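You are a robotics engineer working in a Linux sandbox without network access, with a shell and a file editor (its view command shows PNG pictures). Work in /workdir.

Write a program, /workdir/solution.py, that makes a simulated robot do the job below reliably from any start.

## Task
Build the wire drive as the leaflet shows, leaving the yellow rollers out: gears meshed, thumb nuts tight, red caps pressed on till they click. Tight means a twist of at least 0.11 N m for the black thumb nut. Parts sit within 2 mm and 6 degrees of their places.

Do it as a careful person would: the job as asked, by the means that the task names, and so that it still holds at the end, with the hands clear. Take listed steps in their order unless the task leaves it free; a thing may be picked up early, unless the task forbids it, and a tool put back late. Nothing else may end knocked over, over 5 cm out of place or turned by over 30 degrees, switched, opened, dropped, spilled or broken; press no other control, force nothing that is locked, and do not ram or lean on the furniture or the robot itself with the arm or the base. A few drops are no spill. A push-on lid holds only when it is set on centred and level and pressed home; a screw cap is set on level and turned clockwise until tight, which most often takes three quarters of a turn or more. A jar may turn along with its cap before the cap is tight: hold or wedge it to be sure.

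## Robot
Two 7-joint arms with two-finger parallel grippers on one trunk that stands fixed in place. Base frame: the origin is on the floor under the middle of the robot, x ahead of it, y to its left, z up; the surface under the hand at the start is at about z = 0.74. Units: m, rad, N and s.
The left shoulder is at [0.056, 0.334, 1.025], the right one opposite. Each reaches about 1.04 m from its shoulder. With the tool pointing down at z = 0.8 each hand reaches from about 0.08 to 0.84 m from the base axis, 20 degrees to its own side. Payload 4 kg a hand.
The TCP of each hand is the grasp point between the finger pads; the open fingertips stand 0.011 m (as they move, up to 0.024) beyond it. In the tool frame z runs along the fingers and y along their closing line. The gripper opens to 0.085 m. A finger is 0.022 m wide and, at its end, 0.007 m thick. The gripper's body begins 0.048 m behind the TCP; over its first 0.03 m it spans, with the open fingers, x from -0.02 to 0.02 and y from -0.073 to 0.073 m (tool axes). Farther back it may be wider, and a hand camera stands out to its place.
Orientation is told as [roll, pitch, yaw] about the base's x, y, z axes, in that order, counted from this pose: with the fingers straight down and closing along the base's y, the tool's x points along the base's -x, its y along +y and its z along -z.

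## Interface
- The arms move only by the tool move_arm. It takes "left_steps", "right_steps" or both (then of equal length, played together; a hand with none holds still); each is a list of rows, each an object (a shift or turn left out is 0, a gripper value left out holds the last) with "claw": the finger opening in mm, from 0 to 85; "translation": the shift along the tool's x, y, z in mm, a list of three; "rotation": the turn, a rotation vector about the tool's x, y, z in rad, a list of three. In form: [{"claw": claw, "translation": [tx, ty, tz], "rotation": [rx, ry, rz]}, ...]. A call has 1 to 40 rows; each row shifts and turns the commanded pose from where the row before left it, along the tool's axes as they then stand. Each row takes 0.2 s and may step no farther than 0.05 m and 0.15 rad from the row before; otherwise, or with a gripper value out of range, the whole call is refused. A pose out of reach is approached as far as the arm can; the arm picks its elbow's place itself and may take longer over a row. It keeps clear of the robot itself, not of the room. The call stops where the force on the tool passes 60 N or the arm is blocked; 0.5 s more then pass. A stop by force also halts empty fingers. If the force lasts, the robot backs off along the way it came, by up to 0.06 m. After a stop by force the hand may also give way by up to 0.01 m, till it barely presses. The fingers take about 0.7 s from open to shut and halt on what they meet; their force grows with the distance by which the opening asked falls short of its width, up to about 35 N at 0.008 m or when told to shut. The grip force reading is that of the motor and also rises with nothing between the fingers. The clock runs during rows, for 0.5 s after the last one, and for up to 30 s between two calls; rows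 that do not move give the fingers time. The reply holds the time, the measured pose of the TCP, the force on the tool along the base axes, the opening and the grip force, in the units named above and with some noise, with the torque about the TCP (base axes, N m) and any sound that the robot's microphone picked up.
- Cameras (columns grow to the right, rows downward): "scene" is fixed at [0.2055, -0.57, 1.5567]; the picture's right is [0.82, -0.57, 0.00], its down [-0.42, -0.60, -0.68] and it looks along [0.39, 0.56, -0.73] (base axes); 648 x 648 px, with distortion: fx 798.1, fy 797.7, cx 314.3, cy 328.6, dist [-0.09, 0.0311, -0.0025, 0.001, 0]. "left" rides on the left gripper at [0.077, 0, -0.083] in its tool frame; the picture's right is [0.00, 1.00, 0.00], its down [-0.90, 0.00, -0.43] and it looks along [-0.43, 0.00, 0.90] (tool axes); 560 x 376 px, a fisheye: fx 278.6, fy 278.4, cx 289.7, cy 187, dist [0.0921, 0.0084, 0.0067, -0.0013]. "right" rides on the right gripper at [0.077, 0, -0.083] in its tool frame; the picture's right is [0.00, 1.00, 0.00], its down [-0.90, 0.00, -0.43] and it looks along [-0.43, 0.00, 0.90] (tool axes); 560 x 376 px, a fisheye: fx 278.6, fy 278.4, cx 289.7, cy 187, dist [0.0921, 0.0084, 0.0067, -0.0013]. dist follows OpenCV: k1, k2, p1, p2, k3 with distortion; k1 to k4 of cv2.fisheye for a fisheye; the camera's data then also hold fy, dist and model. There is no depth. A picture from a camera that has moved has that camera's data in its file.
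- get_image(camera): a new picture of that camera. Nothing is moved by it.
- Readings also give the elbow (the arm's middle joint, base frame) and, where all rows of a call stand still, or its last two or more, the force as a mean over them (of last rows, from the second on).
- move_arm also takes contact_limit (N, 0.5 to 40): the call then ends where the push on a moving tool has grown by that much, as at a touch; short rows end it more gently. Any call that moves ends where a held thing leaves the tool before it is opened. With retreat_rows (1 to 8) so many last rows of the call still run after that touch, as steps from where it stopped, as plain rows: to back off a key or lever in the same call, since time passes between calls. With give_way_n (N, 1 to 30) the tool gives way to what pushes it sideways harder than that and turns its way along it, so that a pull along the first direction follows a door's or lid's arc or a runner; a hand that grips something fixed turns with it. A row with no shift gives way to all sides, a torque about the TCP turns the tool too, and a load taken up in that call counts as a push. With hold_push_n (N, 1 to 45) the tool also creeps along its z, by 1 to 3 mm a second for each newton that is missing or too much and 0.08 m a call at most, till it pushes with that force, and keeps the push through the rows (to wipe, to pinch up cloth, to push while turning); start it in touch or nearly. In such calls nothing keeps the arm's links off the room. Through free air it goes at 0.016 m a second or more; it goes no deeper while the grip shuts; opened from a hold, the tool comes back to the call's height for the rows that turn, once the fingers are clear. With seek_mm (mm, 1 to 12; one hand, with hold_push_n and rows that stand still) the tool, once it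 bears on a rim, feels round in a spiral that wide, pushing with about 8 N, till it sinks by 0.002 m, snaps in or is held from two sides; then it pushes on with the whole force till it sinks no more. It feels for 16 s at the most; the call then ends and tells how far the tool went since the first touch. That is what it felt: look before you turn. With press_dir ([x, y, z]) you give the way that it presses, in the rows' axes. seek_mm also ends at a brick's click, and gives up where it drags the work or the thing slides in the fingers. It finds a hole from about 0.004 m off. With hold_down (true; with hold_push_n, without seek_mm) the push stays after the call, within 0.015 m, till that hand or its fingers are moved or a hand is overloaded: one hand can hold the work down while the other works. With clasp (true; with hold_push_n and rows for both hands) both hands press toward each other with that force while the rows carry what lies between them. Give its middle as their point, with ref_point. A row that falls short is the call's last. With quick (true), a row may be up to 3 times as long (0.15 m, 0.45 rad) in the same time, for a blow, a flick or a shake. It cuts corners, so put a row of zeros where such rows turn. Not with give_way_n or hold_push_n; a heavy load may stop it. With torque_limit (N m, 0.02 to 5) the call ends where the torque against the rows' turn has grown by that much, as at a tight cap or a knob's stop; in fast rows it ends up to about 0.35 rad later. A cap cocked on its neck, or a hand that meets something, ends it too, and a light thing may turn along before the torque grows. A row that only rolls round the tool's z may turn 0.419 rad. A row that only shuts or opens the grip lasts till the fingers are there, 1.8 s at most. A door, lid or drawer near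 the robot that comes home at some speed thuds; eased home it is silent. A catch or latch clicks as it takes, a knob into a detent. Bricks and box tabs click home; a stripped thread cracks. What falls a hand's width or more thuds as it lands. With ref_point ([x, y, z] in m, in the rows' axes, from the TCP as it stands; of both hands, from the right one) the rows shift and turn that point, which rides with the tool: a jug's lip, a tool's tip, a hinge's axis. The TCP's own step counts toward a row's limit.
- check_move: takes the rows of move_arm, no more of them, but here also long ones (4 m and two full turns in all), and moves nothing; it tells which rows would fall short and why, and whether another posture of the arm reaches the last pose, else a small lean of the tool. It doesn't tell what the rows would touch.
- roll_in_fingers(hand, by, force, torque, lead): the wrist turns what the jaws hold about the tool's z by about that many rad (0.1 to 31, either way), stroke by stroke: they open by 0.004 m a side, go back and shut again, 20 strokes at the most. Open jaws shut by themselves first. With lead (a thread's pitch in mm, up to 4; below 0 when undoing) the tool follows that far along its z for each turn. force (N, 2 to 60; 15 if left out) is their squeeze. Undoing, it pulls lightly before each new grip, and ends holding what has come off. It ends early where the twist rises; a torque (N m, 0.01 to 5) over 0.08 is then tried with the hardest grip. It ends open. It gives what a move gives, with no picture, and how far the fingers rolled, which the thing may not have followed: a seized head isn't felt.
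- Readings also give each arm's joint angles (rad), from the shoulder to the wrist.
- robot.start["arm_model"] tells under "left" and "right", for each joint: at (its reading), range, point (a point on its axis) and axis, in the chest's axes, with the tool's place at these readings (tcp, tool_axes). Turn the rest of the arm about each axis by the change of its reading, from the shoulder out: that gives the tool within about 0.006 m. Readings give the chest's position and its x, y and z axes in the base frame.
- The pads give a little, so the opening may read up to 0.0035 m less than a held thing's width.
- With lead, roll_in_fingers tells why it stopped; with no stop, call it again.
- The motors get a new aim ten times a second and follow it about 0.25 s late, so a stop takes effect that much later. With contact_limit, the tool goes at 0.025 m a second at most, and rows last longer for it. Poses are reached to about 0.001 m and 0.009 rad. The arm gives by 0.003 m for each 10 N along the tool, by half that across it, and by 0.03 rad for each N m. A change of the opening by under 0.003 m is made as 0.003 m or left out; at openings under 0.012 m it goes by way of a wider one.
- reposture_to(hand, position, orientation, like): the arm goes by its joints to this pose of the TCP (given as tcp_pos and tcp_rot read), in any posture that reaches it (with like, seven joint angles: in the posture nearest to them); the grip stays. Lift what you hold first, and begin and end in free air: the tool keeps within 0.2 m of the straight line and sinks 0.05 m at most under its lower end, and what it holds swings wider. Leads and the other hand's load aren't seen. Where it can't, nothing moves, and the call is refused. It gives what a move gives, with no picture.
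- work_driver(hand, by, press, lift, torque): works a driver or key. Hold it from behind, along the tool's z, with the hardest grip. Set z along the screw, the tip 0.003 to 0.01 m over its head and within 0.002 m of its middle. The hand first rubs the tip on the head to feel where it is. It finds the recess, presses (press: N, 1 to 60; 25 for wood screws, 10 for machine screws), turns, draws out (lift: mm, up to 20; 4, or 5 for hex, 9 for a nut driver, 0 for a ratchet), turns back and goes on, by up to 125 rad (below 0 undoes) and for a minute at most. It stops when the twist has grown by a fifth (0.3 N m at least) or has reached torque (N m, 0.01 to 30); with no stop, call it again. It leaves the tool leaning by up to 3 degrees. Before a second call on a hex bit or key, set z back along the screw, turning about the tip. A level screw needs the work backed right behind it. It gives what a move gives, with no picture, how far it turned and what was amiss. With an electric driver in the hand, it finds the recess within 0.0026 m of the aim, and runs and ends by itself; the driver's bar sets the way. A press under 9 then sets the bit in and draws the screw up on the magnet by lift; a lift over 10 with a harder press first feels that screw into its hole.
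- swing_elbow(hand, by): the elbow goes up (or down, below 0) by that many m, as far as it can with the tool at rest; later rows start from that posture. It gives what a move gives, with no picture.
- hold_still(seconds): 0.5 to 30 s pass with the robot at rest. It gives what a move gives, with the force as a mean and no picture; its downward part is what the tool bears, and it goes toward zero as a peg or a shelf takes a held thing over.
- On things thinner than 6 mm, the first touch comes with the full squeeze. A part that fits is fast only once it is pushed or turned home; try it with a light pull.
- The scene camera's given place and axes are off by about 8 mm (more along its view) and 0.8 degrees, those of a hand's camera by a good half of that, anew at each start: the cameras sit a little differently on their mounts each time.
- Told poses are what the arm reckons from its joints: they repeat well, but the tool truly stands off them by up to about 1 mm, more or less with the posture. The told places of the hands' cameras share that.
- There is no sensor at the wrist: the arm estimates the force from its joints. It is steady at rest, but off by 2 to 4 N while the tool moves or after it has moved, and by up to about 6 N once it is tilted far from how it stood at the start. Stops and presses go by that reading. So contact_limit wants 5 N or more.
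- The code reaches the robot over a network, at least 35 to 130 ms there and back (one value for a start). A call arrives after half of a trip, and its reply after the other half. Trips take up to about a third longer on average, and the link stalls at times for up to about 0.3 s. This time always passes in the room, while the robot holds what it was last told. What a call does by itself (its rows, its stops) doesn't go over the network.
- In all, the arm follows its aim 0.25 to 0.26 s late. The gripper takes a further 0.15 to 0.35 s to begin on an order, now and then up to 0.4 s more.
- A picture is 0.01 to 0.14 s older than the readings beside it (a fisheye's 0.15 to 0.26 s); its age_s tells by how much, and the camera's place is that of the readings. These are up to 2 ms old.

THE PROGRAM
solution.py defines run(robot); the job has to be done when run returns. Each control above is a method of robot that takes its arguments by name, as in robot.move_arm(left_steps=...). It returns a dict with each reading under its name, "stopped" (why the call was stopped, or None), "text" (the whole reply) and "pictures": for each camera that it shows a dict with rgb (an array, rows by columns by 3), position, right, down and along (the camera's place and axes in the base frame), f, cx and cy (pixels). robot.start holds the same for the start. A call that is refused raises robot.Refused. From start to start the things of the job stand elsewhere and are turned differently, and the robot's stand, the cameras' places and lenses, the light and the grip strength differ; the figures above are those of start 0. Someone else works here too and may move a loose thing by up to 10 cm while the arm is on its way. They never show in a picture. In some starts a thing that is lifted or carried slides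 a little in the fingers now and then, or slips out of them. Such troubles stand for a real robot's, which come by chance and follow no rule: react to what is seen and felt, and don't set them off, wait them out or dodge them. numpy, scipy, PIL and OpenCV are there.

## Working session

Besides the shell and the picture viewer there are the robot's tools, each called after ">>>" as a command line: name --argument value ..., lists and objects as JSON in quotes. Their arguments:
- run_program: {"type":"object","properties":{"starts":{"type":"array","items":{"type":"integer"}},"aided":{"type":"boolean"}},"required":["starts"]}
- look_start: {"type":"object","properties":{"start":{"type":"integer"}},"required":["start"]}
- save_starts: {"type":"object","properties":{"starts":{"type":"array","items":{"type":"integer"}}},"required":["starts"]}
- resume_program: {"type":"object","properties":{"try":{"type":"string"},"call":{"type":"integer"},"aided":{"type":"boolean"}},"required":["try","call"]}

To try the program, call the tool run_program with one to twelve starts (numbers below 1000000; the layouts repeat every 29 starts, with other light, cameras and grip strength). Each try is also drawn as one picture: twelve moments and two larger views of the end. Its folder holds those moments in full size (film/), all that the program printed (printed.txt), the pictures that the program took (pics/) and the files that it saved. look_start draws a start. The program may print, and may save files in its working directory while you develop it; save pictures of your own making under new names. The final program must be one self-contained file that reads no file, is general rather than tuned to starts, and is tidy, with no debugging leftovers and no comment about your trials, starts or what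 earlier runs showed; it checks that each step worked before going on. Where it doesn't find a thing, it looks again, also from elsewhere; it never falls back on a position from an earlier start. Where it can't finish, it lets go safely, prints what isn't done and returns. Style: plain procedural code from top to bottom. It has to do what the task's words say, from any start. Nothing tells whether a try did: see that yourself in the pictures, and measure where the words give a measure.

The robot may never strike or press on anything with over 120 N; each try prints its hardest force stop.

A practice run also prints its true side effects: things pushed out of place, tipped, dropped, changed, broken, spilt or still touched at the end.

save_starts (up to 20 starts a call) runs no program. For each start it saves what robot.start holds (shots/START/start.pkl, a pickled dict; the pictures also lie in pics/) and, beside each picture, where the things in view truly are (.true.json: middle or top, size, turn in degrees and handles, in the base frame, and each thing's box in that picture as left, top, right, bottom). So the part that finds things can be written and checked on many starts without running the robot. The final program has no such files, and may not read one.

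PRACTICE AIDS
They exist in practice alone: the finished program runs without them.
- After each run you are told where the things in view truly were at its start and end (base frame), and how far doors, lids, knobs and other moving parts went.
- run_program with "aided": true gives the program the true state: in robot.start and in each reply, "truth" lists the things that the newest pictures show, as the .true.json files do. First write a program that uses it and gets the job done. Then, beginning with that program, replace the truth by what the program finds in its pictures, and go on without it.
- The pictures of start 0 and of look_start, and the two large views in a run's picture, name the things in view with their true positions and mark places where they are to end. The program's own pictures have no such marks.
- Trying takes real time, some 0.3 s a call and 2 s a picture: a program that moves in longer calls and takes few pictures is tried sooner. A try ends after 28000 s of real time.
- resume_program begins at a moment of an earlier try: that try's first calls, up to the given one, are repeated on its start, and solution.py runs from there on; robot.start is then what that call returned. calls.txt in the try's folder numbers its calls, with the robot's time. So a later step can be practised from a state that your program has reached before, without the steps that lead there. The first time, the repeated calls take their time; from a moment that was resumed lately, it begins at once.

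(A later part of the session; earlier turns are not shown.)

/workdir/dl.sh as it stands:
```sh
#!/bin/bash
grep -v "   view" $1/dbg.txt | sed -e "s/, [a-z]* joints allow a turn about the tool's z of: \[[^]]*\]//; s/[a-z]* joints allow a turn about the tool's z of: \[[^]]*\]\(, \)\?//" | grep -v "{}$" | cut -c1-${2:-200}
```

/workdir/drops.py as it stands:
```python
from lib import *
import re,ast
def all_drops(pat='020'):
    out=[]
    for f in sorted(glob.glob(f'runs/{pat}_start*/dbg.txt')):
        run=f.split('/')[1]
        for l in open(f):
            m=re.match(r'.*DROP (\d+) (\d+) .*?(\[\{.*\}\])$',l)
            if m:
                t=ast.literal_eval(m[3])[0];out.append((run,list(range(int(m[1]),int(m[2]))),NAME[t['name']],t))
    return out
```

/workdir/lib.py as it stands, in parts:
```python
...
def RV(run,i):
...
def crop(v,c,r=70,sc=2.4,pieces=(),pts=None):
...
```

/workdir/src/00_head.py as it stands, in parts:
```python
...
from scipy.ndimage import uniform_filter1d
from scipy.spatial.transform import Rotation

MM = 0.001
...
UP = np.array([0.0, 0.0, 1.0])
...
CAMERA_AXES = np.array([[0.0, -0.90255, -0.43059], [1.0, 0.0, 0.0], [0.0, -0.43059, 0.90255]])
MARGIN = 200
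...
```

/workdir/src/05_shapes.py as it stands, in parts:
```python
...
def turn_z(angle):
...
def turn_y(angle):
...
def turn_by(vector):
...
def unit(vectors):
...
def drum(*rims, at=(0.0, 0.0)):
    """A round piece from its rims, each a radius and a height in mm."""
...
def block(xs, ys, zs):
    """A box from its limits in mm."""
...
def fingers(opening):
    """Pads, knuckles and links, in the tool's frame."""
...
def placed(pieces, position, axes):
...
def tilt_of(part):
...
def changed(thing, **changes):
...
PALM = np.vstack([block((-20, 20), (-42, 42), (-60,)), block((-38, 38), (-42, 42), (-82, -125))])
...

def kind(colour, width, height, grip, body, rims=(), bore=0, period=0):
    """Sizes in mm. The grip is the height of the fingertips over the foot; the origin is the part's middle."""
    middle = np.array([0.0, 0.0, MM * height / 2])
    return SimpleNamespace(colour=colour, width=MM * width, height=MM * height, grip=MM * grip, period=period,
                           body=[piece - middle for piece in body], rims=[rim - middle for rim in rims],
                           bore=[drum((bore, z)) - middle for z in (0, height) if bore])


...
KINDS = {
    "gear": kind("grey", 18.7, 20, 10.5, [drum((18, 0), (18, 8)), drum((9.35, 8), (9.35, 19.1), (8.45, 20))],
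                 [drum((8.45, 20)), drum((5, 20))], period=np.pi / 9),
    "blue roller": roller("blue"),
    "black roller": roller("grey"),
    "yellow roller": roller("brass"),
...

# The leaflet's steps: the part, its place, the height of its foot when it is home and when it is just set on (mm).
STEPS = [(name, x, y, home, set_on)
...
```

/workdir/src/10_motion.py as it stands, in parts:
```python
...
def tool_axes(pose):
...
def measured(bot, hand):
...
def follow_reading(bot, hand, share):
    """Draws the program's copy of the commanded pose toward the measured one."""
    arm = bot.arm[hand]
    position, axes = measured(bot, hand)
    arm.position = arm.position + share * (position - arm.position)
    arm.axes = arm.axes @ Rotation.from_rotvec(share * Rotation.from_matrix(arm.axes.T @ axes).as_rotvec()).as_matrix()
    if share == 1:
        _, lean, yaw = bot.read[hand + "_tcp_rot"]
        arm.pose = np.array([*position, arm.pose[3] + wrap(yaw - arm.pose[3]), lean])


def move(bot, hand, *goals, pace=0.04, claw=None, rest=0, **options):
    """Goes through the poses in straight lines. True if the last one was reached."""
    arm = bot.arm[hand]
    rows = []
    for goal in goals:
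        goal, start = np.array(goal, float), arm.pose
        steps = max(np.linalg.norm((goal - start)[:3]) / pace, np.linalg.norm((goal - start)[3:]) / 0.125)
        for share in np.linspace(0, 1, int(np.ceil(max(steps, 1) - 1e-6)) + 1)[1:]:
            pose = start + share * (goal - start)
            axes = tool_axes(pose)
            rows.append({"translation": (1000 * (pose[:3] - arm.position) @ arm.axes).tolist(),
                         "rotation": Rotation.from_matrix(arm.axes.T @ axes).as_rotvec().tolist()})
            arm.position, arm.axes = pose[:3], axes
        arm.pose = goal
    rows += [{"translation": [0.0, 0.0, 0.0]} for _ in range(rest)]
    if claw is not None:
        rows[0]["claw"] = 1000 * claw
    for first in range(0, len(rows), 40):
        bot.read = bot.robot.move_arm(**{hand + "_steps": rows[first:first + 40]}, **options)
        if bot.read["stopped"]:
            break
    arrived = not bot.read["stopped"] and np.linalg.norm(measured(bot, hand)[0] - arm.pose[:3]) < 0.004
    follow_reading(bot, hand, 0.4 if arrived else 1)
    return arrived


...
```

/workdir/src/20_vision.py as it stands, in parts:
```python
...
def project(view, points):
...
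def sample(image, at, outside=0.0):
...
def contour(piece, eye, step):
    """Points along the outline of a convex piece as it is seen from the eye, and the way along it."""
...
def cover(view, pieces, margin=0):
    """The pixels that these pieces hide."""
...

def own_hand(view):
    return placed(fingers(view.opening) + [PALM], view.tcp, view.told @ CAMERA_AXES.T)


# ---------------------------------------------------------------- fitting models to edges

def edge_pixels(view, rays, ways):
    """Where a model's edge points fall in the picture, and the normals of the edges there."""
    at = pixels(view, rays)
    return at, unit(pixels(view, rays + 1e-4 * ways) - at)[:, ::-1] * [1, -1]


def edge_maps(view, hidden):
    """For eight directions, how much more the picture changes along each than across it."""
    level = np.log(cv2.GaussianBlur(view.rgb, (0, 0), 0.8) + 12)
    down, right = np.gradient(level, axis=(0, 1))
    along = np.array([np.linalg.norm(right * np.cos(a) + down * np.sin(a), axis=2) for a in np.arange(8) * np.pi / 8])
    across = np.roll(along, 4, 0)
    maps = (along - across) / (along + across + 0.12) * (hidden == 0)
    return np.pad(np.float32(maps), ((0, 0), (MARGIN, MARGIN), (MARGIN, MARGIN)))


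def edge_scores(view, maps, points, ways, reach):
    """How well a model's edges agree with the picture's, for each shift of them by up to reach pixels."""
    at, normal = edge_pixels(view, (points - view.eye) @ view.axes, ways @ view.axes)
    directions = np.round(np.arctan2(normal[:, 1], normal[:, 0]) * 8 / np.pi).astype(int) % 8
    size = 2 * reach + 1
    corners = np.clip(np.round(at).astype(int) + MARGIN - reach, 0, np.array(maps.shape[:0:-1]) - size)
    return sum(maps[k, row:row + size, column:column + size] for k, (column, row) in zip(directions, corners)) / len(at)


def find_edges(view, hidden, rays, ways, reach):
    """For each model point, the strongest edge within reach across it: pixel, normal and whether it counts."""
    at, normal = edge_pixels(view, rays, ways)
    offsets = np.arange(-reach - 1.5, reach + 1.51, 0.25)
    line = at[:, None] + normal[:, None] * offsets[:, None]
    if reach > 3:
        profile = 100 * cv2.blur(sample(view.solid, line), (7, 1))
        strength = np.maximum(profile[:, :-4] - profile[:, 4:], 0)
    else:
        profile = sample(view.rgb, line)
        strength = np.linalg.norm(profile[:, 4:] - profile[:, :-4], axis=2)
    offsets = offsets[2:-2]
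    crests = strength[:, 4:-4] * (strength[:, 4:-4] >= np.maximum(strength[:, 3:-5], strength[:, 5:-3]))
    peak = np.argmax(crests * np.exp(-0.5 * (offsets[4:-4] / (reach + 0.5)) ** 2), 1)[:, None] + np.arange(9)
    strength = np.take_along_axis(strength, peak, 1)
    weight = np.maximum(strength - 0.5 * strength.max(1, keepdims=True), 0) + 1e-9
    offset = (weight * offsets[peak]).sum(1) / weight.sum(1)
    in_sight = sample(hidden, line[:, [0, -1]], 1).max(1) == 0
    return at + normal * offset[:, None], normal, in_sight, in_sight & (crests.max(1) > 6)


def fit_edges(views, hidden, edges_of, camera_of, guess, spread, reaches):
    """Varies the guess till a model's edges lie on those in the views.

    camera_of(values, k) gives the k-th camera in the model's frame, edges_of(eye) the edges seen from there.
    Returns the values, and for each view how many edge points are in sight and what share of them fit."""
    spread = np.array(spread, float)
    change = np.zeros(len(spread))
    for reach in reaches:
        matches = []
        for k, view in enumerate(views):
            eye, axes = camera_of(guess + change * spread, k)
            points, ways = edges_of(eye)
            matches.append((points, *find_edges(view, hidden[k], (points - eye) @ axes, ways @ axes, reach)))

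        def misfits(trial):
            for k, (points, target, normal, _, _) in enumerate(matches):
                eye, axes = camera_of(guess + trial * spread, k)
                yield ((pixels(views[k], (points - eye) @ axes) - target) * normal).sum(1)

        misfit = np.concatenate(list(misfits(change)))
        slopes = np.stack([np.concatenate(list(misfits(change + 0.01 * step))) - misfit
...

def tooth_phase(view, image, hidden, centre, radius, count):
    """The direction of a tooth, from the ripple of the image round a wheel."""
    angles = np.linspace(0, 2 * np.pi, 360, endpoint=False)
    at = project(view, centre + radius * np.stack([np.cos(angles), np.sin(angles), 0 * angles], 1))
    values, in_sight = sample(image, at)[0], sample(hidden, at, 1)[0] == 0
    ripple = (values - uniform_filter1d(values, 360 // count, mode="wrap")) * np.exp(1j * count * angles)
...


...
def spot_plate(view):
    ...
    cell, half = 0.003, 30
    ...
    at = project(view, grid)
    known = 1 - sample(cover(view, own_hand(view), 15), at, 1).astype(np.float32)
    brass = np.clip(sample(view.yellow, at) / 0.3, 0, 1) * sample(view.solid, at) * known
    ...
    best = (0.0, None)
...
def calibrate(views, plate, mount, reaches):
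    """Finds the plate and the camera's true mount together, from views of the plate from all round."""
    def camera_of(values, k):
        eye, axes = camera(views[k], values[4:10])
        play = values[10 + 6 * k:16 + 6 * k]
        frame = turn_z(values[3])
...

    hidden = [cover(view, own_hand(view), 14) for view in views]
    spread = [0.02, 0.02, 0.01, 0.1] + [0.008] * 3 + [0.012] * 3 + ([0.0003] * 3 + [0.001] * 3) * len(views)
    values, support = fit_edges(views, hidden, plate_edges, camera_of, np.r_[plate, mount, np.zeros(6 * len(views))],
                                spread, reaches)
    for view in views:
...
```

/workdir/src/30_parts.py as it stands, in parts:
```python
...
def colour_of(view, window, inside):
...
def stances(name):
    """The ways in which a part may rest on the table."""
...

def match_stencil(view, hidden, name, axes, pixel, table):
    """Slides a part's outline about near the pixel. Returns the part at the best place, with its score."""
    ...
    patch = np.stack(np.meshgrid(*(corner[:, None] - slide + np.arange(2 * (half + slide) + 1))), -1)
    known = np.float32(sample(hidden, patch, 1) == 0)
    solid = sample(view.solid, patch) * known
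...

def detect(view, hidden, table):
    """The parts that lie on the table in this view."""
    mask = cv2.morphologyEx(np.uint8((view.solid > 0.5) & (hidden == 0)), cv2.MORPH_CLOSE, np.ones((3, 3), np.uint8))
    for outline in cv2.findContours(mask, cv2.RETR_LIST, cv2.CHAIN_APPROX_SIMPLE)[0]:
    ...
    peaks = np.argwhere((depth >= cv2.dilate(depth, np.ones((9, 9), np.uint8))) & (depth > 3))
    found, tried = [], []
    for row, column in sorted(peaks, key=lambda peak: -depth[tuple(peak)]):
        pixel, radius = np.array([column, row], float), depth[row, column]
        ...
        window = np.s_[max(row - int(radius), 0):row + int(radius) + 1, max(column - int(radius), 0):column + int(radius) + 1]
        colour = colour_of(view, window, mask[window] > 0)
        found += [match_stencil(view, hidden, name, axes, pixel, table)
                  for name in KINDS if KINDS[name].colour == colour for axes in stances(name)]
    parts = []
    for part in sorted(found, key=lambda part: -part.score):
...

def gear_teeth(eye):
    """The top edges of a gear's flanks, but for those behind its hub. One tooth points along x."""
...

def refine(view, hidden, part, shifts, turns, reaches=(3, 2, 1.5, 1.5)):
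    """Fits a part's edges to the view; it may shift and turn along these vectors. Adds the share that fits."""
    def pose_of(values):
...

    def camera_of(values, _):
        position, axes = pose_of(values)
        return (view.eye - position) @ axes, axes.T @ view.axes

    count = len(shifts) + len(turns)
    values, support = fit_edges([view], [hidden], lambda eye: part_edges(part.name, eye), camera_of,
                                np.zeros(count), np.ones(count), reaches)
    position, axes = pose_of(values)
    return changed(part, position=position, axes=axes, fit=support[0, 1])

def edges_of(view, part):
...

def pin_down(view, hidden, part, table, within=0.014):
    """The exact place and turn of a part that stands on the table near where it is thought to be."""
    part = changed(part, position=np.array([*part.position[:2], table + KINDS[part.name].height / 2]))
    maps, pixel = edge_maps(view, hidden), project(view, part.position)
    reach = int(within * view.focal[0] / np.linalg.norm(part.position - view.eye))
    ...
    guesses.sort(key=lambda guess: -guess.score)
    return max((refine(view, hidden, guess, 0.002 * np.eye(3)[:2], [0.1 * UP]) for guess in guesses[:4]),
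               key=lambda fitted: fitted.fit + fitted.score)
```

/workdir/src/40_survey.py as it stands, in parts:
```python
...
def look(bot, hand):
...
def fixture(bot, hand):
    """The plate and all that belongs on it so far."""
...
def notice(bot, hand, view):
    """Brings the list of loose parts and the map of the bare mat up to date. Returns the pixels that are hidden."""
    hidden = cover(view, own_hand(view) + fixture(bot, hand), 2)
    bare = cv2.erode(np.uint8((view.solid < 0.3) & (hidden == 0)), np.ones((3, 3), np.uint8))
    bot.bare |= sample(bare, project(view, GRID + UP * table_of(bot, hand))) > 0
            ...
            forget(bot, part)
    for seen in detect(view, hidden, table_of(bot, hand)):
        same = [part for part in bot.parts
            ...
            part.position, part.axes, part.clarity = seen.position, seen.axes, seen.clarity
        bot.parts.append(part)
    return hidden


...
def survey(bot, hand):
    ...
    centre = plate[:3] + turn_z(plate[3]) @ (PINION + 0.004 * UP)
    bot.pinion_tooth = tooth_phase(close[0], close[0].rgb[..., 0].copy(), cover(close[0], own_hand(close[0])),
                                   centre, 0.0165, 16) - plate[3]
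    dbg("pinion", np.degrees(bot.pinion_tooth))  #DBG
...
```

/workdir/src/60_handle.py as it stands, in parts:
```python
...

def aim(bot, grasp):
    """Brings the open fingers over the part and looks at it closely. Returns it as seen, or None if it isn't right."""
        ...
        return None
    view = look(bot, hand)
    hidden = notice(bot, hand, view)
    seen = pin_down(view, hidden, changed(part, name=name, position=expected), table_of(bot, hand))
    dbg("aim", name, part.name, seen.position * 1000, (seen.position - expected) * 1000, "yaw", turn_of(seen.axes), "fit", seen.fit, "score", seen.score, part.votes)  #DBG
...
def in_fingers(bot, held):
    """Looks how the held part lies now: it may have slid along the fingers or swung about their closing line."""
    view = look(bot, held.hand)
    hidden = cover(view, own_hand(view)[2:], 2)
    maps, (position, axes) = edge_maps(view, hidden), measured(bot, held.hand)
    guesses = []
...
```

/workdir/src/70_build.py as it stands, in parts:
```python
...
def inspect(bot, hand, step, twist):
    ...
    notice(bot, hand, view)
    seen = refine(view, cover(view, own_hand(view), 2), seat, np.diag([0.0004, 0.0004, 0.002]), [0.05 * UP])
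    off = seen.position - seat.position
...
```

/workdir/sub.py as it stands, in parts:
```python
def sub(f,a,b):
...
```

View /workdir/v/d1.png

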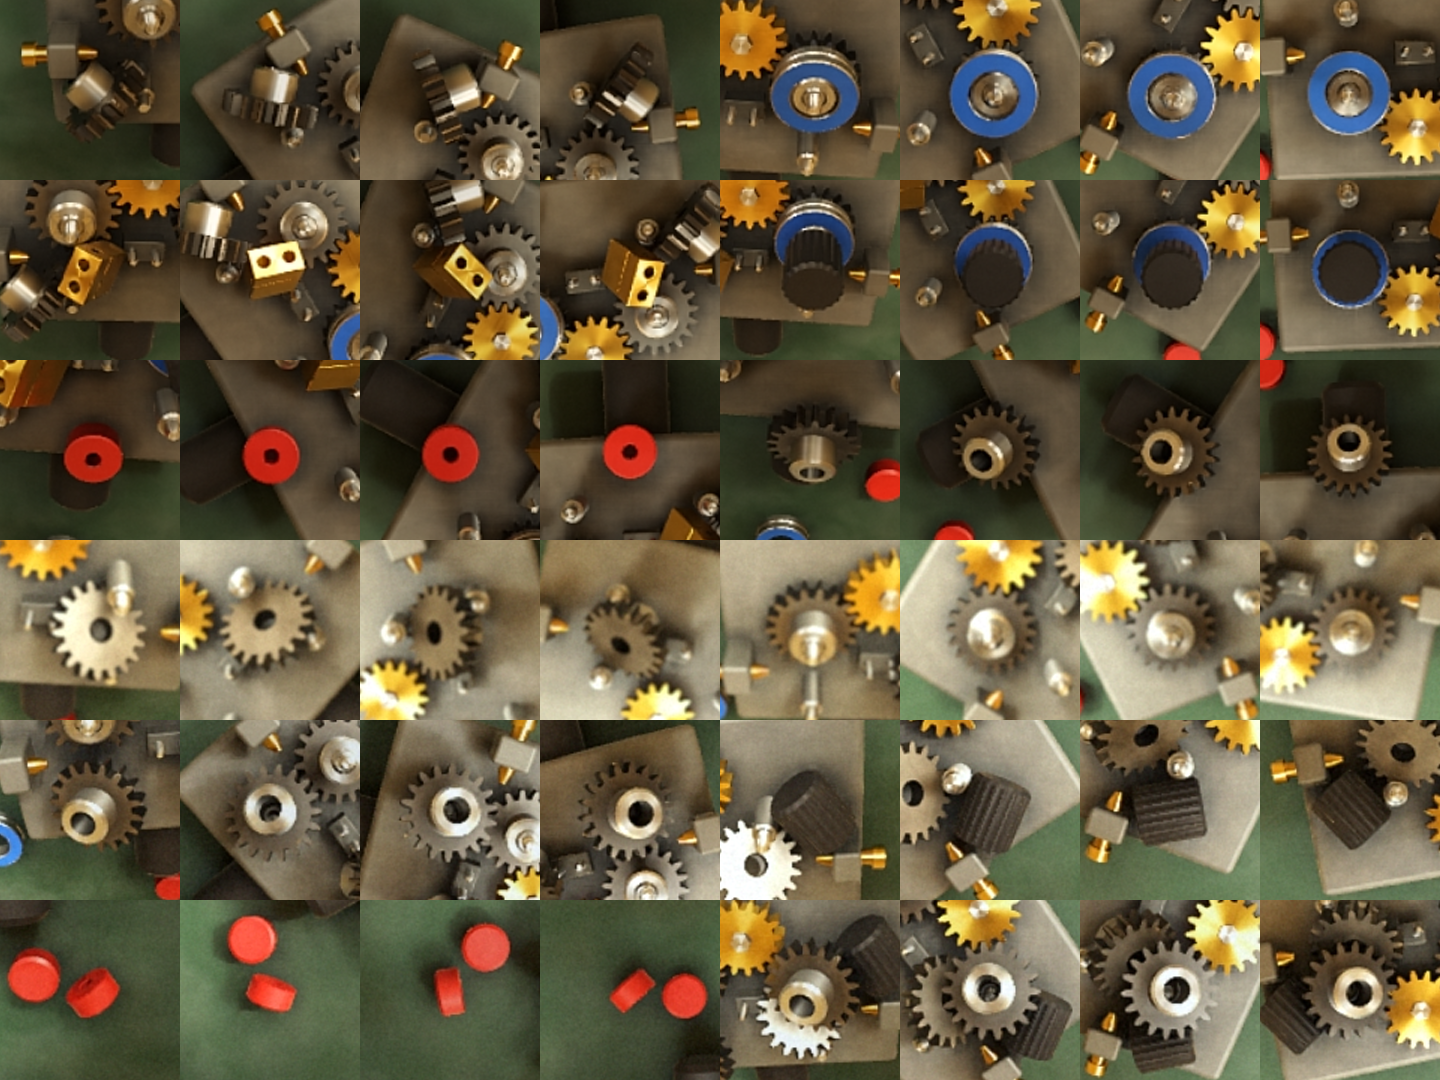

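View /workdir/v/d2.png

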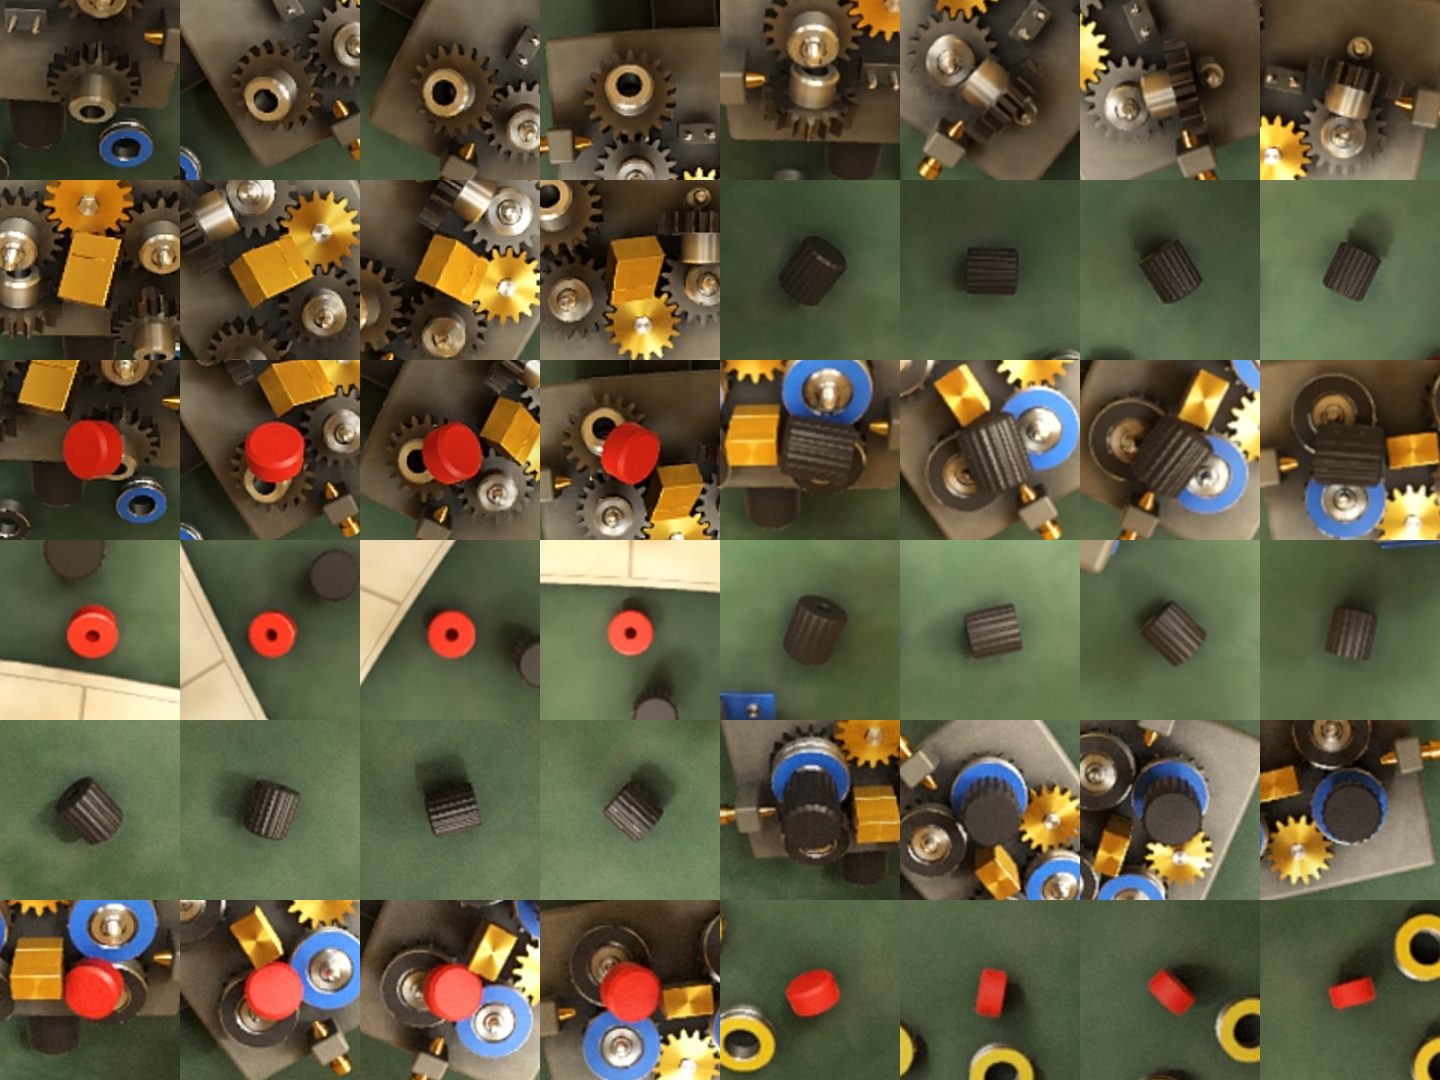

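```bash
cd /workdir && cp -r src src_v20 && python3 - <<'E'
from sub import sub
# views carry their own mask
sub('20_vision.py','''def own_hand(view):
    return placed(fingers(view.opening) + [PALM], view.tcp, view.told @ CAMERA_AXES.T)
''','''def own_hand(view):
    return placed(fingers(view.opening) + [PALM], view.tcp, view.told @ CAMERA_AXES.T)


def masked(view, pieces=(), margin=2):
    """The view, with what the hand and these pieces hide marked as hidden."""
    return changed(view, hidden=cover(view, own_hand(view) + list(pieces), margin))
''')
sub('20_vision.py','[:, ::-1] * [1, -1]','[..., ::-1] * [1, -1]')
sub('20_vision.py','def edge_maps(view, hidden):','def edge_maps(view):')
sub('20_vision.py','* (hidden == 0)\n    return np.pad','* (view.hidden == 0)\n    return np.pad')
sub('20_vision.py','def find_edges(view, hidden, rays','def find_edges(view, rays')
sub('20_vision.py','in_sight = sample(hidden, line','in_sight = sample(view.hidden, line')
sub('20_vision.py','def fit_edges(views, hidden, edges_of','def fit_edges(views, edges_of')
sub('20_vision.py','find_edges(view, hidden[k], (points','find_edges(view, (points')
sub('20_vision.py','def tooth_phase(view, image, hidden, centre, radius, count):\n    """The direction of a tooth, from the ripple of the image round a wheel."""','def tooth_phase(view, centre, radius, count):\n    """The direction of a tooth, from the ripple of the picture round a brass wheel."""')
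sub('20_vision.py','sample(image, at)[0], sample(hidden, at, 1)[0] == 0','sample(view.rgb, at)[0, :, 0], sample(view.hidden, at, 1)[0] == 0')
sub('20_vision.py','sample(cover(view, own_hand(view), 15), at, 1)','sample(masked(view, margin=15).hidden, at, 1)')
sub('20_vision.py','    hidden = [cover(view, own_hand(view), 14) for view in views]\n','')
sub('20_vision.py','''    values, support = fit_edges(views, hidden, plate_edges, camera_of, np.r_[plate, mount, np.zeros(6 * len(views))],
                                spread, reaches)''','''    values, support = fit_edges([masked(view, margin=14) for view in views], plate_edges, camera_of,
                                np.r_[plate, mount, np.zeros(6 * len(views))], spread, reaches)''')
sub('30_parts.py','def match_stencil(view, hidden, name','def match_stencil(view, name')
sub('30_parts.py','sample(hidden, patch, 1)','sample(view.hidden, patch, 1)')
sub('30_parts.py','''def detect(view, hidden, table):
    """The parts that lie on the table in this view."""
    mask = cv2.morphologyEx(np.uint8((view.solid > 0.5) & (hidden == 0))''','''def blobs(view, table):
    """The pixel and the colour of each thing of about a part's size on the table."""
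    mask = cv2.morphologyEx(np.uint8((view.solid > 0.5) & (view.hidden == 0))''')
sub('30_parts.py','    found, tried = [], []\n','    tried = []\n')
sub('30_parts.py','''        colour = colour_of(view, window, mask[window] > 0)
        found += [match_stencil(view, hidden, name, axes, pixel, table)
                  for name in KINDS if KINDS[name].colour == colour for axes in stances(name)]
''','''        yield pixel, colour_of(view, window, mask[window] > 0)


def detect(view, table):
    """The parts that stand on the table in this view."""
    found = [match_stencil(view, name, axes, pixel, table) for pixel, colour in blobs(view, table)
             for name in KINDS if KINDS[name].colour == colour for axes in stances(name)]
''')
sub('30_parts.py','def refine(view, hidden, part, shifts, turns, reaches=(3, 2, 1.5, 1.5)):\n    """Fits a part\'s edges to the view;','def refine(views, part, shifts, turns, reaches=(3, 2, 1.5, 1.5)):\n    """Fits a part\'s edges to the views;')
sub('30_parts.py','''    def camera_of(values, _):
        position, axes = pose_of(values)
        return (view.eye - position) @ axes, axes.T @ view.axes''','''    def camera_of(values, k):
        position, axes = pose_of(values)
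        return (views[k].eye - position) @ axes, axes.T @ views[k].axes''')
sub('30_parts.py','fit_edges([view], [hidden], lambda','fit_edges(views, lambda')
sub('30_parts.py','fit=support[0, 1])','fit=support.prod(1).sum() / max(support[:, 0].sum(), 1))')
sub('30_parts.py','def pin_down(view, hidden, part','def pin_down(view, part')
sub('30_parts.py','edge_maps(view, hidden)','edge_maps(view)')
sub('30_parts.py','refine(view, hidden, guess','refine([view], guess')
sub('40_survey.py','''up to date. Returns the pixels that are hidden."""
    hidden = cover(view, own_hand(view) + fixture(bot, hand), 2)
    bare = cv2.erode(np.uint8((view.solid < 0.3) & (hidden == 0))''','''up to date."""
    view = masked(view, fixture(bot, hand))
    bare = cv2.erode(np.uint8((view.solid < 0.3) & (view.hidden == 0))''')
sub('40_survey.py','detect(view, hidden, table_of','detect(view, table_of')
sub('40_survey.py','        bot.parts.append(part)\n    return hidden\n','        bot.parts.append(part)\n')
sub('40_survey.py','''tooth_phase(close[0], close[0].rgb[..., 0].copy(), cover(close[0], own_hand(close[0])),
                                   centre, 0.0165, 16)''','tooth_phase(masked(close[0]), centre, 0.0165, 16)')
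sub('60_handle.py','''    hidden = notice(bot, hand, view)
    seen = pin_down(view, hidden, changed''','''    notice(bot, hand, view)
    seen = pin_down(masked(view, fixture(bot, hand)), changed''')
sub('60_handle.py','''    view = look(bot, hand)
    hidden = cover(view, own_hand(view)[2:] + fixture(bot, hand), 2)
    gripped = refine(view, hidden, seen''','''    gripped = refine([look_at_grip(bot, hand, fixture(bot, hand))], seen''')
sub('60_handle.py','''    view = look(bot, held.hand)
    hidden = cover(view, own_hand(view)[2:], 2)
    maps, (position, axes) = edge_maps(view, hidden),''','''    view = look_at_grip(bot, held.hand)
    maps, (position, axes) = edge_maps(view),''')
sub('60_handle.py','refine(view, hidden, guess','refine([view], guess')
sub('60_handle.py','def aim(bot, grasp):','''def look_at_grip(bot, hand, pieces=()):
    """A view in which the edges of a part count up to the pads that hold it."""
    view = look(bot, hand)
    return changed(view, hidden=cover(view, own_hand(view)[2:] + list(pieces), 2))


def aim(bot, grasp):''')
sub('70_build.py','refine(view, cover(view, own_hand(view), 2), seat','refine([masked(view)], seat')
# rows never exceed a step, also where the tool stands off its pose
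sub('10_motion.py','''        steps = max(np.linalg.norm((goal - start)[:3]) / pace, np.linalg.norm((goal - start)[3:]) / 0.125)
        for share in np.linspace(0, 1, int(np.ceil(max(steps, 1) - 1e-6)) + 1)[1:]:
            pose = start + share * (goal - start)
            axes = tool_axes(pose)
''','''        askew = Rotation.from_matrix(tool_axes(start).T @ arm.axes).as_rotvec()
        steps = max(np.linalg.norm((goal - start)[:3]) / pace,
                    (np.linalg.norm((goal - start)[3:]) + np.linalg.norm(askew)) / 0.135)
        for share in np.linspace(0, 1, int(np.ceil(max(steps, 1) - 1e-6)) + 1)[1:]:
            pose = start + share * (goal - start)
            axes = tool_axes(pose) @ turn_by((1 - share) * askew)
''')
E
grep -n "hidden" src/*.py | cut -c1-150; ./dl.sh runs/020_start12 330 | tail -12
```

```text
src/20_vision.py:79:    """The view, with what the hand and these pieces hide marked as hidden."""
src/20_vision.py:80:    return changed(view, hidden=cover(view, own_hand(view) + list(pieces), margin))
src/20_vision.py:97:    maps = (along - across) / (along + across + 0.12) * (view.hidden == 0)
src/20_vision.py:127:    in_sight = sample(view.hidden, line[:, [0, -1]], 1).max(1) == 0
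src/20_vision.py:168:    values, in_sight = sample(view.rgb, at)[0, :, 0], sample(view.hidden, at, 1)[0] == 0
src/20_vision.py:181:    known = 1 - sample(masked(view, margin=15).hidden, at, 1).astype(np.float32)
src/30_parts.py:46:    known = np.float32(sample(view.hidden, patch, 1) == 0)
src/30_parts.py:61:    mask = cv2.morphologyEx(np.uint8((view.solid > 0.5) & (view.hidden == 0)), cv2.MORPH_CLOSE, np.ones((3, 3), np.uint8))
src/40_survey.py:57:    bare = cv2.erode(np.uint8((view.solid < 0.3) & (view.hidden == 0)), np.ones((3, 3), np.uint8))
src/60_handle.py:24:    return changed(view, hidden=cover(view, own_hand(view)[2:] + list(pieces), 2))
 300.4 aim black roller black roller [ 419.622 -161.191  746.75 ] [ 2.369 -0.811  0.   ] yaw -0.006 fit 0.682 score 0.355 {black roller: 5.418, thumb nut: 0.082, gear: 0.014}
 304.6 down err [ 0.078 -0.009  0.159]
 306.4 held 0.035 offset [ 0.168 -0.243 20.951] shift [ 0.225 -0.303  0.001] twist -0.000 fit 0.478
 308.0 place ('black roller', 18, 30, 8, 8) [ 0.593  0.019  0.822 -0.077  0.   ] free 2.722 cost 6.459
 311.0 entry err [-0.198 -0.697 31.299] [0.005, 0.0, -0.079]
 314.9 gap 0.099 [ 0.402 -0.197] [-0.8, 1.0, 1.9]
 314.9 dev in fingers black roller [ 0.682 -0.076  0.633] tilt 0.340 0.639 0.317
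 319.8 inspect ('black roller', 18, 30, 8, 8) [0.227 0.121 1.145] -0.003 0.725
 319.8 PICK black roller right [ 0.746 -0.061  0.768  0.    -0.15 ] direct False free 6.000 cost 9.832
 327.1 aim black roller black roller [751.354 -59.583 746.75 ] [1.671 1.892 0.   ] yaw -0.005 fit 0.612 score 0.380 {black roller: 5.786, thumb nut: 0.011}
 327.1 replan None 0.006 0.000
 327.1 PICK black roller right [ 0.749 -0.062  0.768 -2.475  0.15 ] direct False free 6.000 cost 10.023
```

```bash
cd /workdir && python3 - <<'E'
from sub import sub
sub('10_motion.py','''    arrived = not bot.read["stopped"] and np.linalg.norm(measured(bot, hand)[0] - arm.pose[:3]) < 0.004
''','''    position, axes = measured(bot, hand)
    arrived = not bot.read["stopped"] and np.linalg.norm(position - arm.position) < 0.004 and abs(axes - arm.axes).max() < 0.05
''')
s=open('src/05_shapes.py').read()
a=s.index('def kind(');b=s.index('# The leaflet')
s=s[:a]+'''def kind(colour, width, height, grip, body, top=(), foot=(), bore=0, period=0):
    """Sizes in mm. The grip is the height of the fingertips over the foot; the origin is the part's middle.

    Top and foot are the outlines that show on these two faces, and the period is the turn after which it looks alike."""
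    def centred(pieces):
        return [piece - UP * MM * height / 2 for piece in pieces]

    return SimpleNamespace(colour=colour, width=MM * width, height=MM * height, grip=MM * grip, period=period,
                           body=centred(body), top=centred(top), foot=centred(foot),
                           bore=centred(drum((bore, z)) for z in (0, height) if bore))


def roller(colour):
    return kind(colour, 35.6, 12, 3.5, [drum((17.1, 0), (17.8, 0.7), (17.8, 11.3), (17.1, 12))], bore=9.6,
                top=[drum((17.1, 12)), drum((10.3, 12))], foot=[drum((17.1, 0)), drum((10.3, 0))])


KINDS = {
    "gear": kind("grey", 18.7, 20, 10.5, [drum((18, 0), (18, 8)), drum((9.35, 8), (9.35, 19.1), (8.45, 20))],
                 top=[drum((8.45, 20)), drum((5, 20))], foot=[drum((5, 0))], period=np.pi / 9),
    "blue roller": roller("blue"),
    "black roller": roller("grey"),
    "yellow roller": roller("brass"),
    "guide": kind("brass", 12, 28, 16, [block((-9.8, 9.8), (-5.85, 5.85), (0, 28))],
                  top=[block((-9.8, 9.8), (-5.85, 5.85), (28,))], period=np.pi,
                  foot=[block((-9.8, 9.8), (-5.85, 5.85), (0,)), drum((2.3, 0), at=(-5, 0)), drum((2.3, 0), at=(5, 0))]),
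    "thumb nut": kind("grey", 24, 26, 17, [drum((11.75, 0), (11.75, 24.5), (10.6, 26))], foot=[drum((3.7, 0))]),
    "cap": kind("red", 23, 12, 3.5, [drum((11.6, 0), (11.6, 10.5), (10.1, 12))], foot=[drum((3.2, 0))]),
}

'''+s[b:]
open('src/05_shapes.py','w').write(s)
s=open('src/30_parts.py').read()
a=s.index('def gear_teeth(');b=s.index('def refine(')
s=s[:a]+'''def gear_teeth(z):
    """The edges of a gear's flanks on the face at this height. One tooth points along x."""
    rise = np.array([0.2, 0.5, 0.8])
    flank = 15.64 + 4.08 * rise + 0.5j * (2.74 - 1.83 * rise + 3.2 * rise * (1 - rise))
    slope = 4.08 + 0.5j * (3.2 * (1 - 2 * rise) - 1.83)
    turns = np.exp(2j * np.pi * np.arange(18) / 18)[:, None]
    at = (turns * np.r_[flank, flank.conj(), 19.85]).ravel()
    way = (turns * np.r_[-slope, slope.conj(), 1j]).ravel()
    return MM * np.stack([at.real, at.imag, 0 * at.real], 1) + z * UP, unit(np.stack([way.real, way.imag, 0 * way.real], 1))


def part_edges(name, eye):
    """The edges of a part that show from the eye, both in the part's frame: points, and the way along each."""
    shape = KINDS[name]
    slant = eye[2] / np.linalg.norm(eye)
    pieces = shape.body + (shape.top if slant > 0.2 else shape.foot if slant < -0.2 else [])
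    edges = [contour(piece, eye, 0.0012) for piece in pieces]
    if name == "gear" and abs(slant) > 0.35:
        edges[0] = gear_teeth(-0.002 if slant > 0 else -0.01)
        screened, z, radius = (0, 0.01, 0.0095) if slant > 0 else (1, -0.01, 0.018)
        points, ways = edges[screened]
        crossing = points + (eye - points) * (z - points[:, 2:]) / (eye[2] - points[:, 2:])
        in_sight = np.linalg.norm(crossing[:, :2], axis=1) > radius
        edges[screened] = points[in_sight], ways[in_sight]
    return [np.vstack(column) for column in zip(*edges)]


'''+s[b:]
open('src/30_parts.py','w').write(s)
E
cat > src/35_strays.py <<'E'
# ---------------------------------------------------------------- finding a part that lies any way up

def all_ways(count):
    """Turns that point the z axis evenly in all directions."""
    return np.array([turn_z(2.4 * k) @ turn_y(np.arccos(1 - (2 * k + 1) / count)) for k in range(count)])


def likeness(view, colour):
    """Where the picture has this colour."""
    brass, red, blue = view.yellow > 0.22, view.red > 0.6, (view.yellow < -0.42) & (view.red < 0.1)
    grey = (view.solid > 0.5) & ~(brass | red | blue)
    return np.float32({"brass": brass, "red": red & ~brass, "blue": blue, "grey": grey}[colour])


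def sweep(views, name, spots):
    """Tries a part in every turn at each of these spots. Returns those whose edges agree best with the views."""
    period = KINDS[name].period
    twists = np.arange(0, period, min(period / 3, 0.3)) if period else [0.0]
    turns = np.concatenate([all_ways(250) @ turn_z(twist) for twist in twists])
    sights = all_ways(500)[:, :, 2]
    models = np.array([[column[np.linspace(0, len(column) - 1, 100).astype(int)] for column in part_edges(name, 0.2 * sight)]
                       for sight in sights])
    maps = [np.array([cv2.dilate(layer, np.ones((3, 3), np.uint8))[::2, ::2] for layer in edge_maps(view)]) for view in views]
    maps = [layers - layers.mean(0) for layers in maps]
    tiles = np.unique(np.floor((spots - spots.min(0)) / 0.03), axis=0, return_inverse=True)[1].ravel()
    found = []
    for tile in range(tiles.max() + 1):
        near = spots[tiles == tile]
        middle, scores = near.mean(0), 0
        for view, layers in zip(views, maps):
            model = models[((view.eye - middle) @ turns @ sights.T).argmax(1)] @ (turns.transpose(0, 2, 1) @ view.axes)[:, None]
            at, normal = edge_pixels(view, model[:, 0] + (middle - view.eye) @ view.axes, model[:, 1])
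            strides = np.array([1, layers.shape[2]])
            cells, which = np.unique(np.int32((at + MARGIN + 1) // 2) @ strides + direction_of(normal) * layers[0].size, return_inverse=True)
            shifts, whose = np.unique(np.int32((project(view, near) - project(view, middle) + 1) // 2) @ strides, return_inverse=True)
            sums = csr_matrix((np.ones(which.size, np.float32), which.ravel(), 100 * np.arange(len(turns) + 1)))
            scores = scores + (sums @ layers.take(cells[:, None] + shifts, mode="clip"))[:, whose] / (100 * len(views))
        found += [SimpleNamespace(name=name, position=near[scores[k].argmax()], axes=turns[k], score=scores[k].max())
                  for k in np.argsort(-scores.max(1))[:12]]
    return sorted(found, key=lambda part: -part.score)


def agreement(views, maps, part):
    return np.mean([edge_scores(view, layers, *edges_of(view, part), 0)[0, 0] for view, layers in zip(views, maps)])


def locate(views, name, spots):
    """The place and turn of a part whose middle is at one of these spots, with a score for how well it fits."""
    guesses = []
    for guess in sweep(views, name, spots):
        if len(guesses) < 10 and not any(np.linalg.norm(guess.position - other.position) < 0.005
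                                         and guess.axes[:, 2] @ other.axes[:, 2] > 0.95 for other in guesses):
            guesses.append(guess)
    maps = [edge_maps(view) for view in views]
    fitted = [refine(views, guess, 0.002 * np.eye(3), 0.15 * np.eye(3), (3, 3, 2, 2, 1.5)) for guess in guesses]
    return sorted([changed(part, coarse=part.score, score=agreement(views, maps, part)) for part in fitted], key=lambda part: -part.score)
E
python3 - <<'E'
from sub import sub
sub('00_head.py','from scipy.spatial.transform import Rotation','from scipy.sparse import csr_matrix\nfrom scipy.spatial.transform import Rotation')
sub('20_vision.py','''    directions = np.round(np.arctan2(normal[:, 1], normal[:, 0]) * 8 / np.pi).astype(int) % 8
''','')
sub('20_vision.py','''    return sum(maps[k, row:row + size, column:column + size] for k, (column, row) in zip(directions, corners)) / len(at)''','''    return sum(maps[k, row:row + size, column:column + size]
               for k, (column, row) in zip(direction_of(normal), corners)) / len(at)''')
sub('20_vision.py','def edge_scores(','''def direction_of(normal):
    return np.round(np.arctan2(normal[..., 1], normal[..., 0]) * 8 / np.pi).astype(int) % 8


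def edge_scores(''')
E
cat > t_loc.py <<'E'
from drops import *
import sys
D=[d for d in all_drops() if len(d[1])>1]
sel=[int(a) for a in sys.argv[1:]] or range(len(D))
for n in sel:
    r,vs,name,t=D[n]
    views=[masked(RV(r,i)) for i in vs[1:]]
    c=np.array(t['centre'])
    spots=c+[.003,-.004,.002]+np.mgrid[-.014:.0145:.0015,-.014:.0145:.0015,-.014:.0145:.0015].reshape(3,-1).T
    t0=time.time();res=locate(views,name,spots)
    print(n,r,name,'tilt',t['tilt'],'%.1fs'%(time.time()-t0))
    for p in res[:3]: print('    ',np.round((p.position-c)*1000,1),'tilt %.0f fit %.2f score %.3f coarse %.3f'%(np.degrees(tilt_of(p)),p.fit,p.score,p.coarse))
    cv2.imwrite(f'v/loc{n}.png',np.hstack([crop(v,c,60,1.5,pts=edges_of(v,res[0])[0]) for v in views]))
E
python3 t_loc.py
```

```text
0 020_start1 gear tilt 98 1.7s
     [ 0.1  0.6 -0.9] tilt 98 fit 0.56 score 0.198 coarse 0.135
     [ 2.3 -1.7 -3.2] tilt 75 fit 0.39 score 0.156 coarse 0.148
     [-1.8  1.4  3.2] tilt 82 fit 0.41 score 0.148 coarse 0.124
1 020_start1 blue roller tilt 0 1.2s
     [-0.6  0.9 -0.1] tilt 0 fit 0.72 score 0.541 coarse 0.453
     [-0.5  0.9 -0.1] tilt 180 fit 0.73 score 0.540 coarse 0.435
     [-0.5  0.9 -0.1] tilt 180 fit 0.73 score 0.539 coarse 0.490
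2 020_start1 guide tilt 146 2.4s
     [ 0.1  0.5 -0.8] tilt 146 fit 0.91 score 0.495 coarse 0.322
     [ 0.1  0.5 -0.8] tilt 34 fit 0.90 score 0.477 coarse 0.278
     [-0.3 -4.5 -3. ] tilt 159 fit 0.58 score 0.368 coarse 0.256
3 020_start1 thumb nut tilt 0 1.2s
     [-0.3  0.4 -0.3] tilt 1 fit 0.86 score 0.473 coarse 0.349
     [-0.3  0.4 -1.7] tilt 179 fit 0.65 score 0.381 coarse 0.289
     [-1.8  2.5  1.5] tilt 17 fit 0.63 score 0.327 coarse 0.279
4 020_start1 cap tilt 180 1.1s
     [ 0.4  0.8 -0.6] tilt 176 fit 0.91 score 0.575 coarse 0.488
     [0.4 0.8 0.9] tilt 6 fit 0.91 score 0.565 coarse 0.491
     [0.3 0.9 1.3] tilt 8 fit 0.90 score 0.564 coarse 0.487
5 020_start1 gear tilt 25 1.3s
     [ 0.3  0.6 -0.7] tilt 25 fit 0.85 score 0.484 coarse 0.256
     [ 2.6  1.1 -3.9] tilt 7 fit 0.45 score 0.285 coarse 0.217
     [-0.8  1.  -5.2] tilt 40 fit 0.52 score 0.264 coarse 0.226
6 020_start2 gear tilt 132 1.6s
     [0.1 0.1 0.5] tilt 132 fit 0.81 score 0.349 coarse 0.173
     [-2.3  1.8 -0.8] tilt 149 fit 0.50 score 0.198 coarse 0.110
     [-4.5  5.   0.9] tilt 157 fit 0.48 score 0.148 coarse 0.101
7 020_start2 gear tilt 0 1.6s
     [-0.1  0.2  0.9] tilt 1 fit 0.72 score 0.259 coarse 0.153
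     [-0.6  1.   1.4] tilt 8 fit 0.58 score 0.208 coarse 0.162
     [ 2.3 -1.8  1. ] tilt 48 fit 0.44 score 0.154 coarse 0.143
8 020_start2 gear tilt 21 1.6s
     [-0.   0.2 -0.1] tilt 21 fit 0.87 score 0.440 coarse 0.287
     [0.1 1.1 0.6] tilt 28 fit 0.63 score 0.337 coarse 0.199
9 020_start2 thumb nut tilt 90 1.2s
     [0.1 0.2 0.3] tilt 90 fit 0.68 score 0.413 coarse 0.297
     [0.2 0.4 1.2] tilt 90 fit 0.66 score 0.367 coarse 0.271
     [ 1.2  1.4 -2.2] tilt 70 fit 0.48 score 0.260 coarse 0.245
10 020_start2 cap tilt 90 1.0s
     [ 0.3 -0.1 -0.5] tilt 91 fit 0.79 score 0.468 coarse 0.443
     [0.6 0.3 0.6] tilt 89 fit 0.89 score 0.450 coarse 0.383
     [ 2.   0.9 -4.6] tilt 65 fit 0.48 score 0.287 coarse 0.295
11 020_start2 gear tilt 16 1.4s
     [ 0.  -0.6  0.7] tilt 16 fit 0.83 score 0.460 coarse 0.312
     [-2.2 -0.4  1.9] tilt 19 fit 0.54 score 0.258 coarse 0.202
12 020_start28 gear tilt 19 1.4s
     [-0.3  0.3 -0.5] tilt 20 fit 0.83 score 0.427 coarse 0.290
13 020_start28 gear tilt 92 1.6s
     [ 2.1  6.  -7.1] tilt 77 fit 0.41 score 0.135 coarse 0.124
     [-1.5  2.7  0.5] tilt 71 fit 0.45 score 0.129 coarse 0.115
     [ 0.3  3.5 -2.7] tilt 71 fit 0.43 score 0.117 coarse 0.130
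14 020_start28 guide tilt 44 2.1s
     [-0.5 -0.1 -1.4] tilt 44 fit 0.80 score 0.495 coarse 0.287
     [-0.5 -0.  -1.4] tilt 44 fit 0.80 score 0.495 coarse 0.359
     [-0.4 -0.  -1.5] tilt 136 fit 0.71 score 0.436 coarse 0.348
15 020_start28 thumb nut tilt 90 1.1s
     [-0.3  0.3 -0.6] tilt 91 fit 0.70 score 0.444 coarse 0.335
     [-0.5  0.3  0.2] tilt 85 fit 0.74 score 0.429 coarse 0.334
     [-0.   0.   0.4] tilt 91 fit 0.70 score 0.397 coarse 0.333
16 020_start28 cap tilt 50 1.0s
     [-1.  -0.   0.3] tilt 51 fit 0.94 score 0.498 coarse 0.399
     [-0.9 -0.   0.2] tilt 51 fit 0.93 score 0.491 coarse 0.430
     [-0.4  0.6 -0. ] tilt 8 fit 0.71 score 0.459 coarse 0.408
17 020_start5 thumb nut tilt 91 1.1s
     [ 14.7   6.1 -11. ] tilt 55 fit 0.48 score 0.269 coarse 0.205
     [-1.1  1.4  0.6] tilt 89 fit 0.50 score 0.249 coarse 0.196
     [13.4  5.1 -8.9] tilt 124 fit 0.41 score 0.230 coarse 0.192
18 020_start5 cap tilt 180 1.0s
     [-1.1  0.7  2.3] tilt 4 fit 0.88 score 0.550 coarse 0.495
     [-1.   1.   3.4] tilt 13 fit 0.78 score 0.546 coarse 0.496
     [-0.9  0.8  5. ] tilt 15 fit 0.79 score 0.537 coarse 0.498
19 020_start5 thumb nut tilt 90 1.0s
     [-1.1  0.8  0.6] tilt 91 fit 0.65 score 0.347 coarse 0.277
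     [-1.3  0.8  0.9] tilt 83 fit 0.68 score 0.344 coarse 0.268
     [-0.6  0.6  1.2] tilt 91 fit 0.79 score 0.340 coarse 0.264
20 020_start9 thumb nut tilt 90 1.1s
     [ 1.  -0.8 -1.9] tilt 90 fit 0.71 score 0.327 coarse 0.258
     [ 0.6 -0.6 -0.4] tilt 90 fit 0.72 score 0.321 coarse 0.230
     [ 14.1  -5.1 -10.4] tilt 91 fit 0.59 score 0.244 coarse 0.189
21 020_start9 thumb nut tilt 0 1.0s
     [-0.2 -0.1 -1.2] tilt 1 fit 0.78 score 0.382 coarse 0.293
     [-0.2 -0.1 -2.7] tilt 179 fit 0.54 score 0.322 coarse 0.247
     [-1.7  0.9 -0.8] tilt 11 fit 0.53 score 0.296 coarse 0.247
22 020_start9 cap tilt 22 1.0s
     [-0.5  0.4 -0.5] tilt 23 fit 0.87 score 0.420 coarse 0.364
     [-0.5  0.4 -0.5] tilt 20 fit 0.84 score 0.419 coarse 0.365
     [-0.6  0.3 -0.5] tilt 25 fit 0.83 score 0.400 coarse 0.346
23 020_start9 cap tilt 90 1.0s
     [-0.3  0.1  1.5] tilt 90 fit 0.94 score 0.491 coarse 0.436
     [-0.1  0.3  2.8] tilt 89 fit 0.88 score 0.449 coarse 0.394
     [-0.1  0.3  2.8] tilt 90 fit 0.89 score 0.447 coarse 0.308
```

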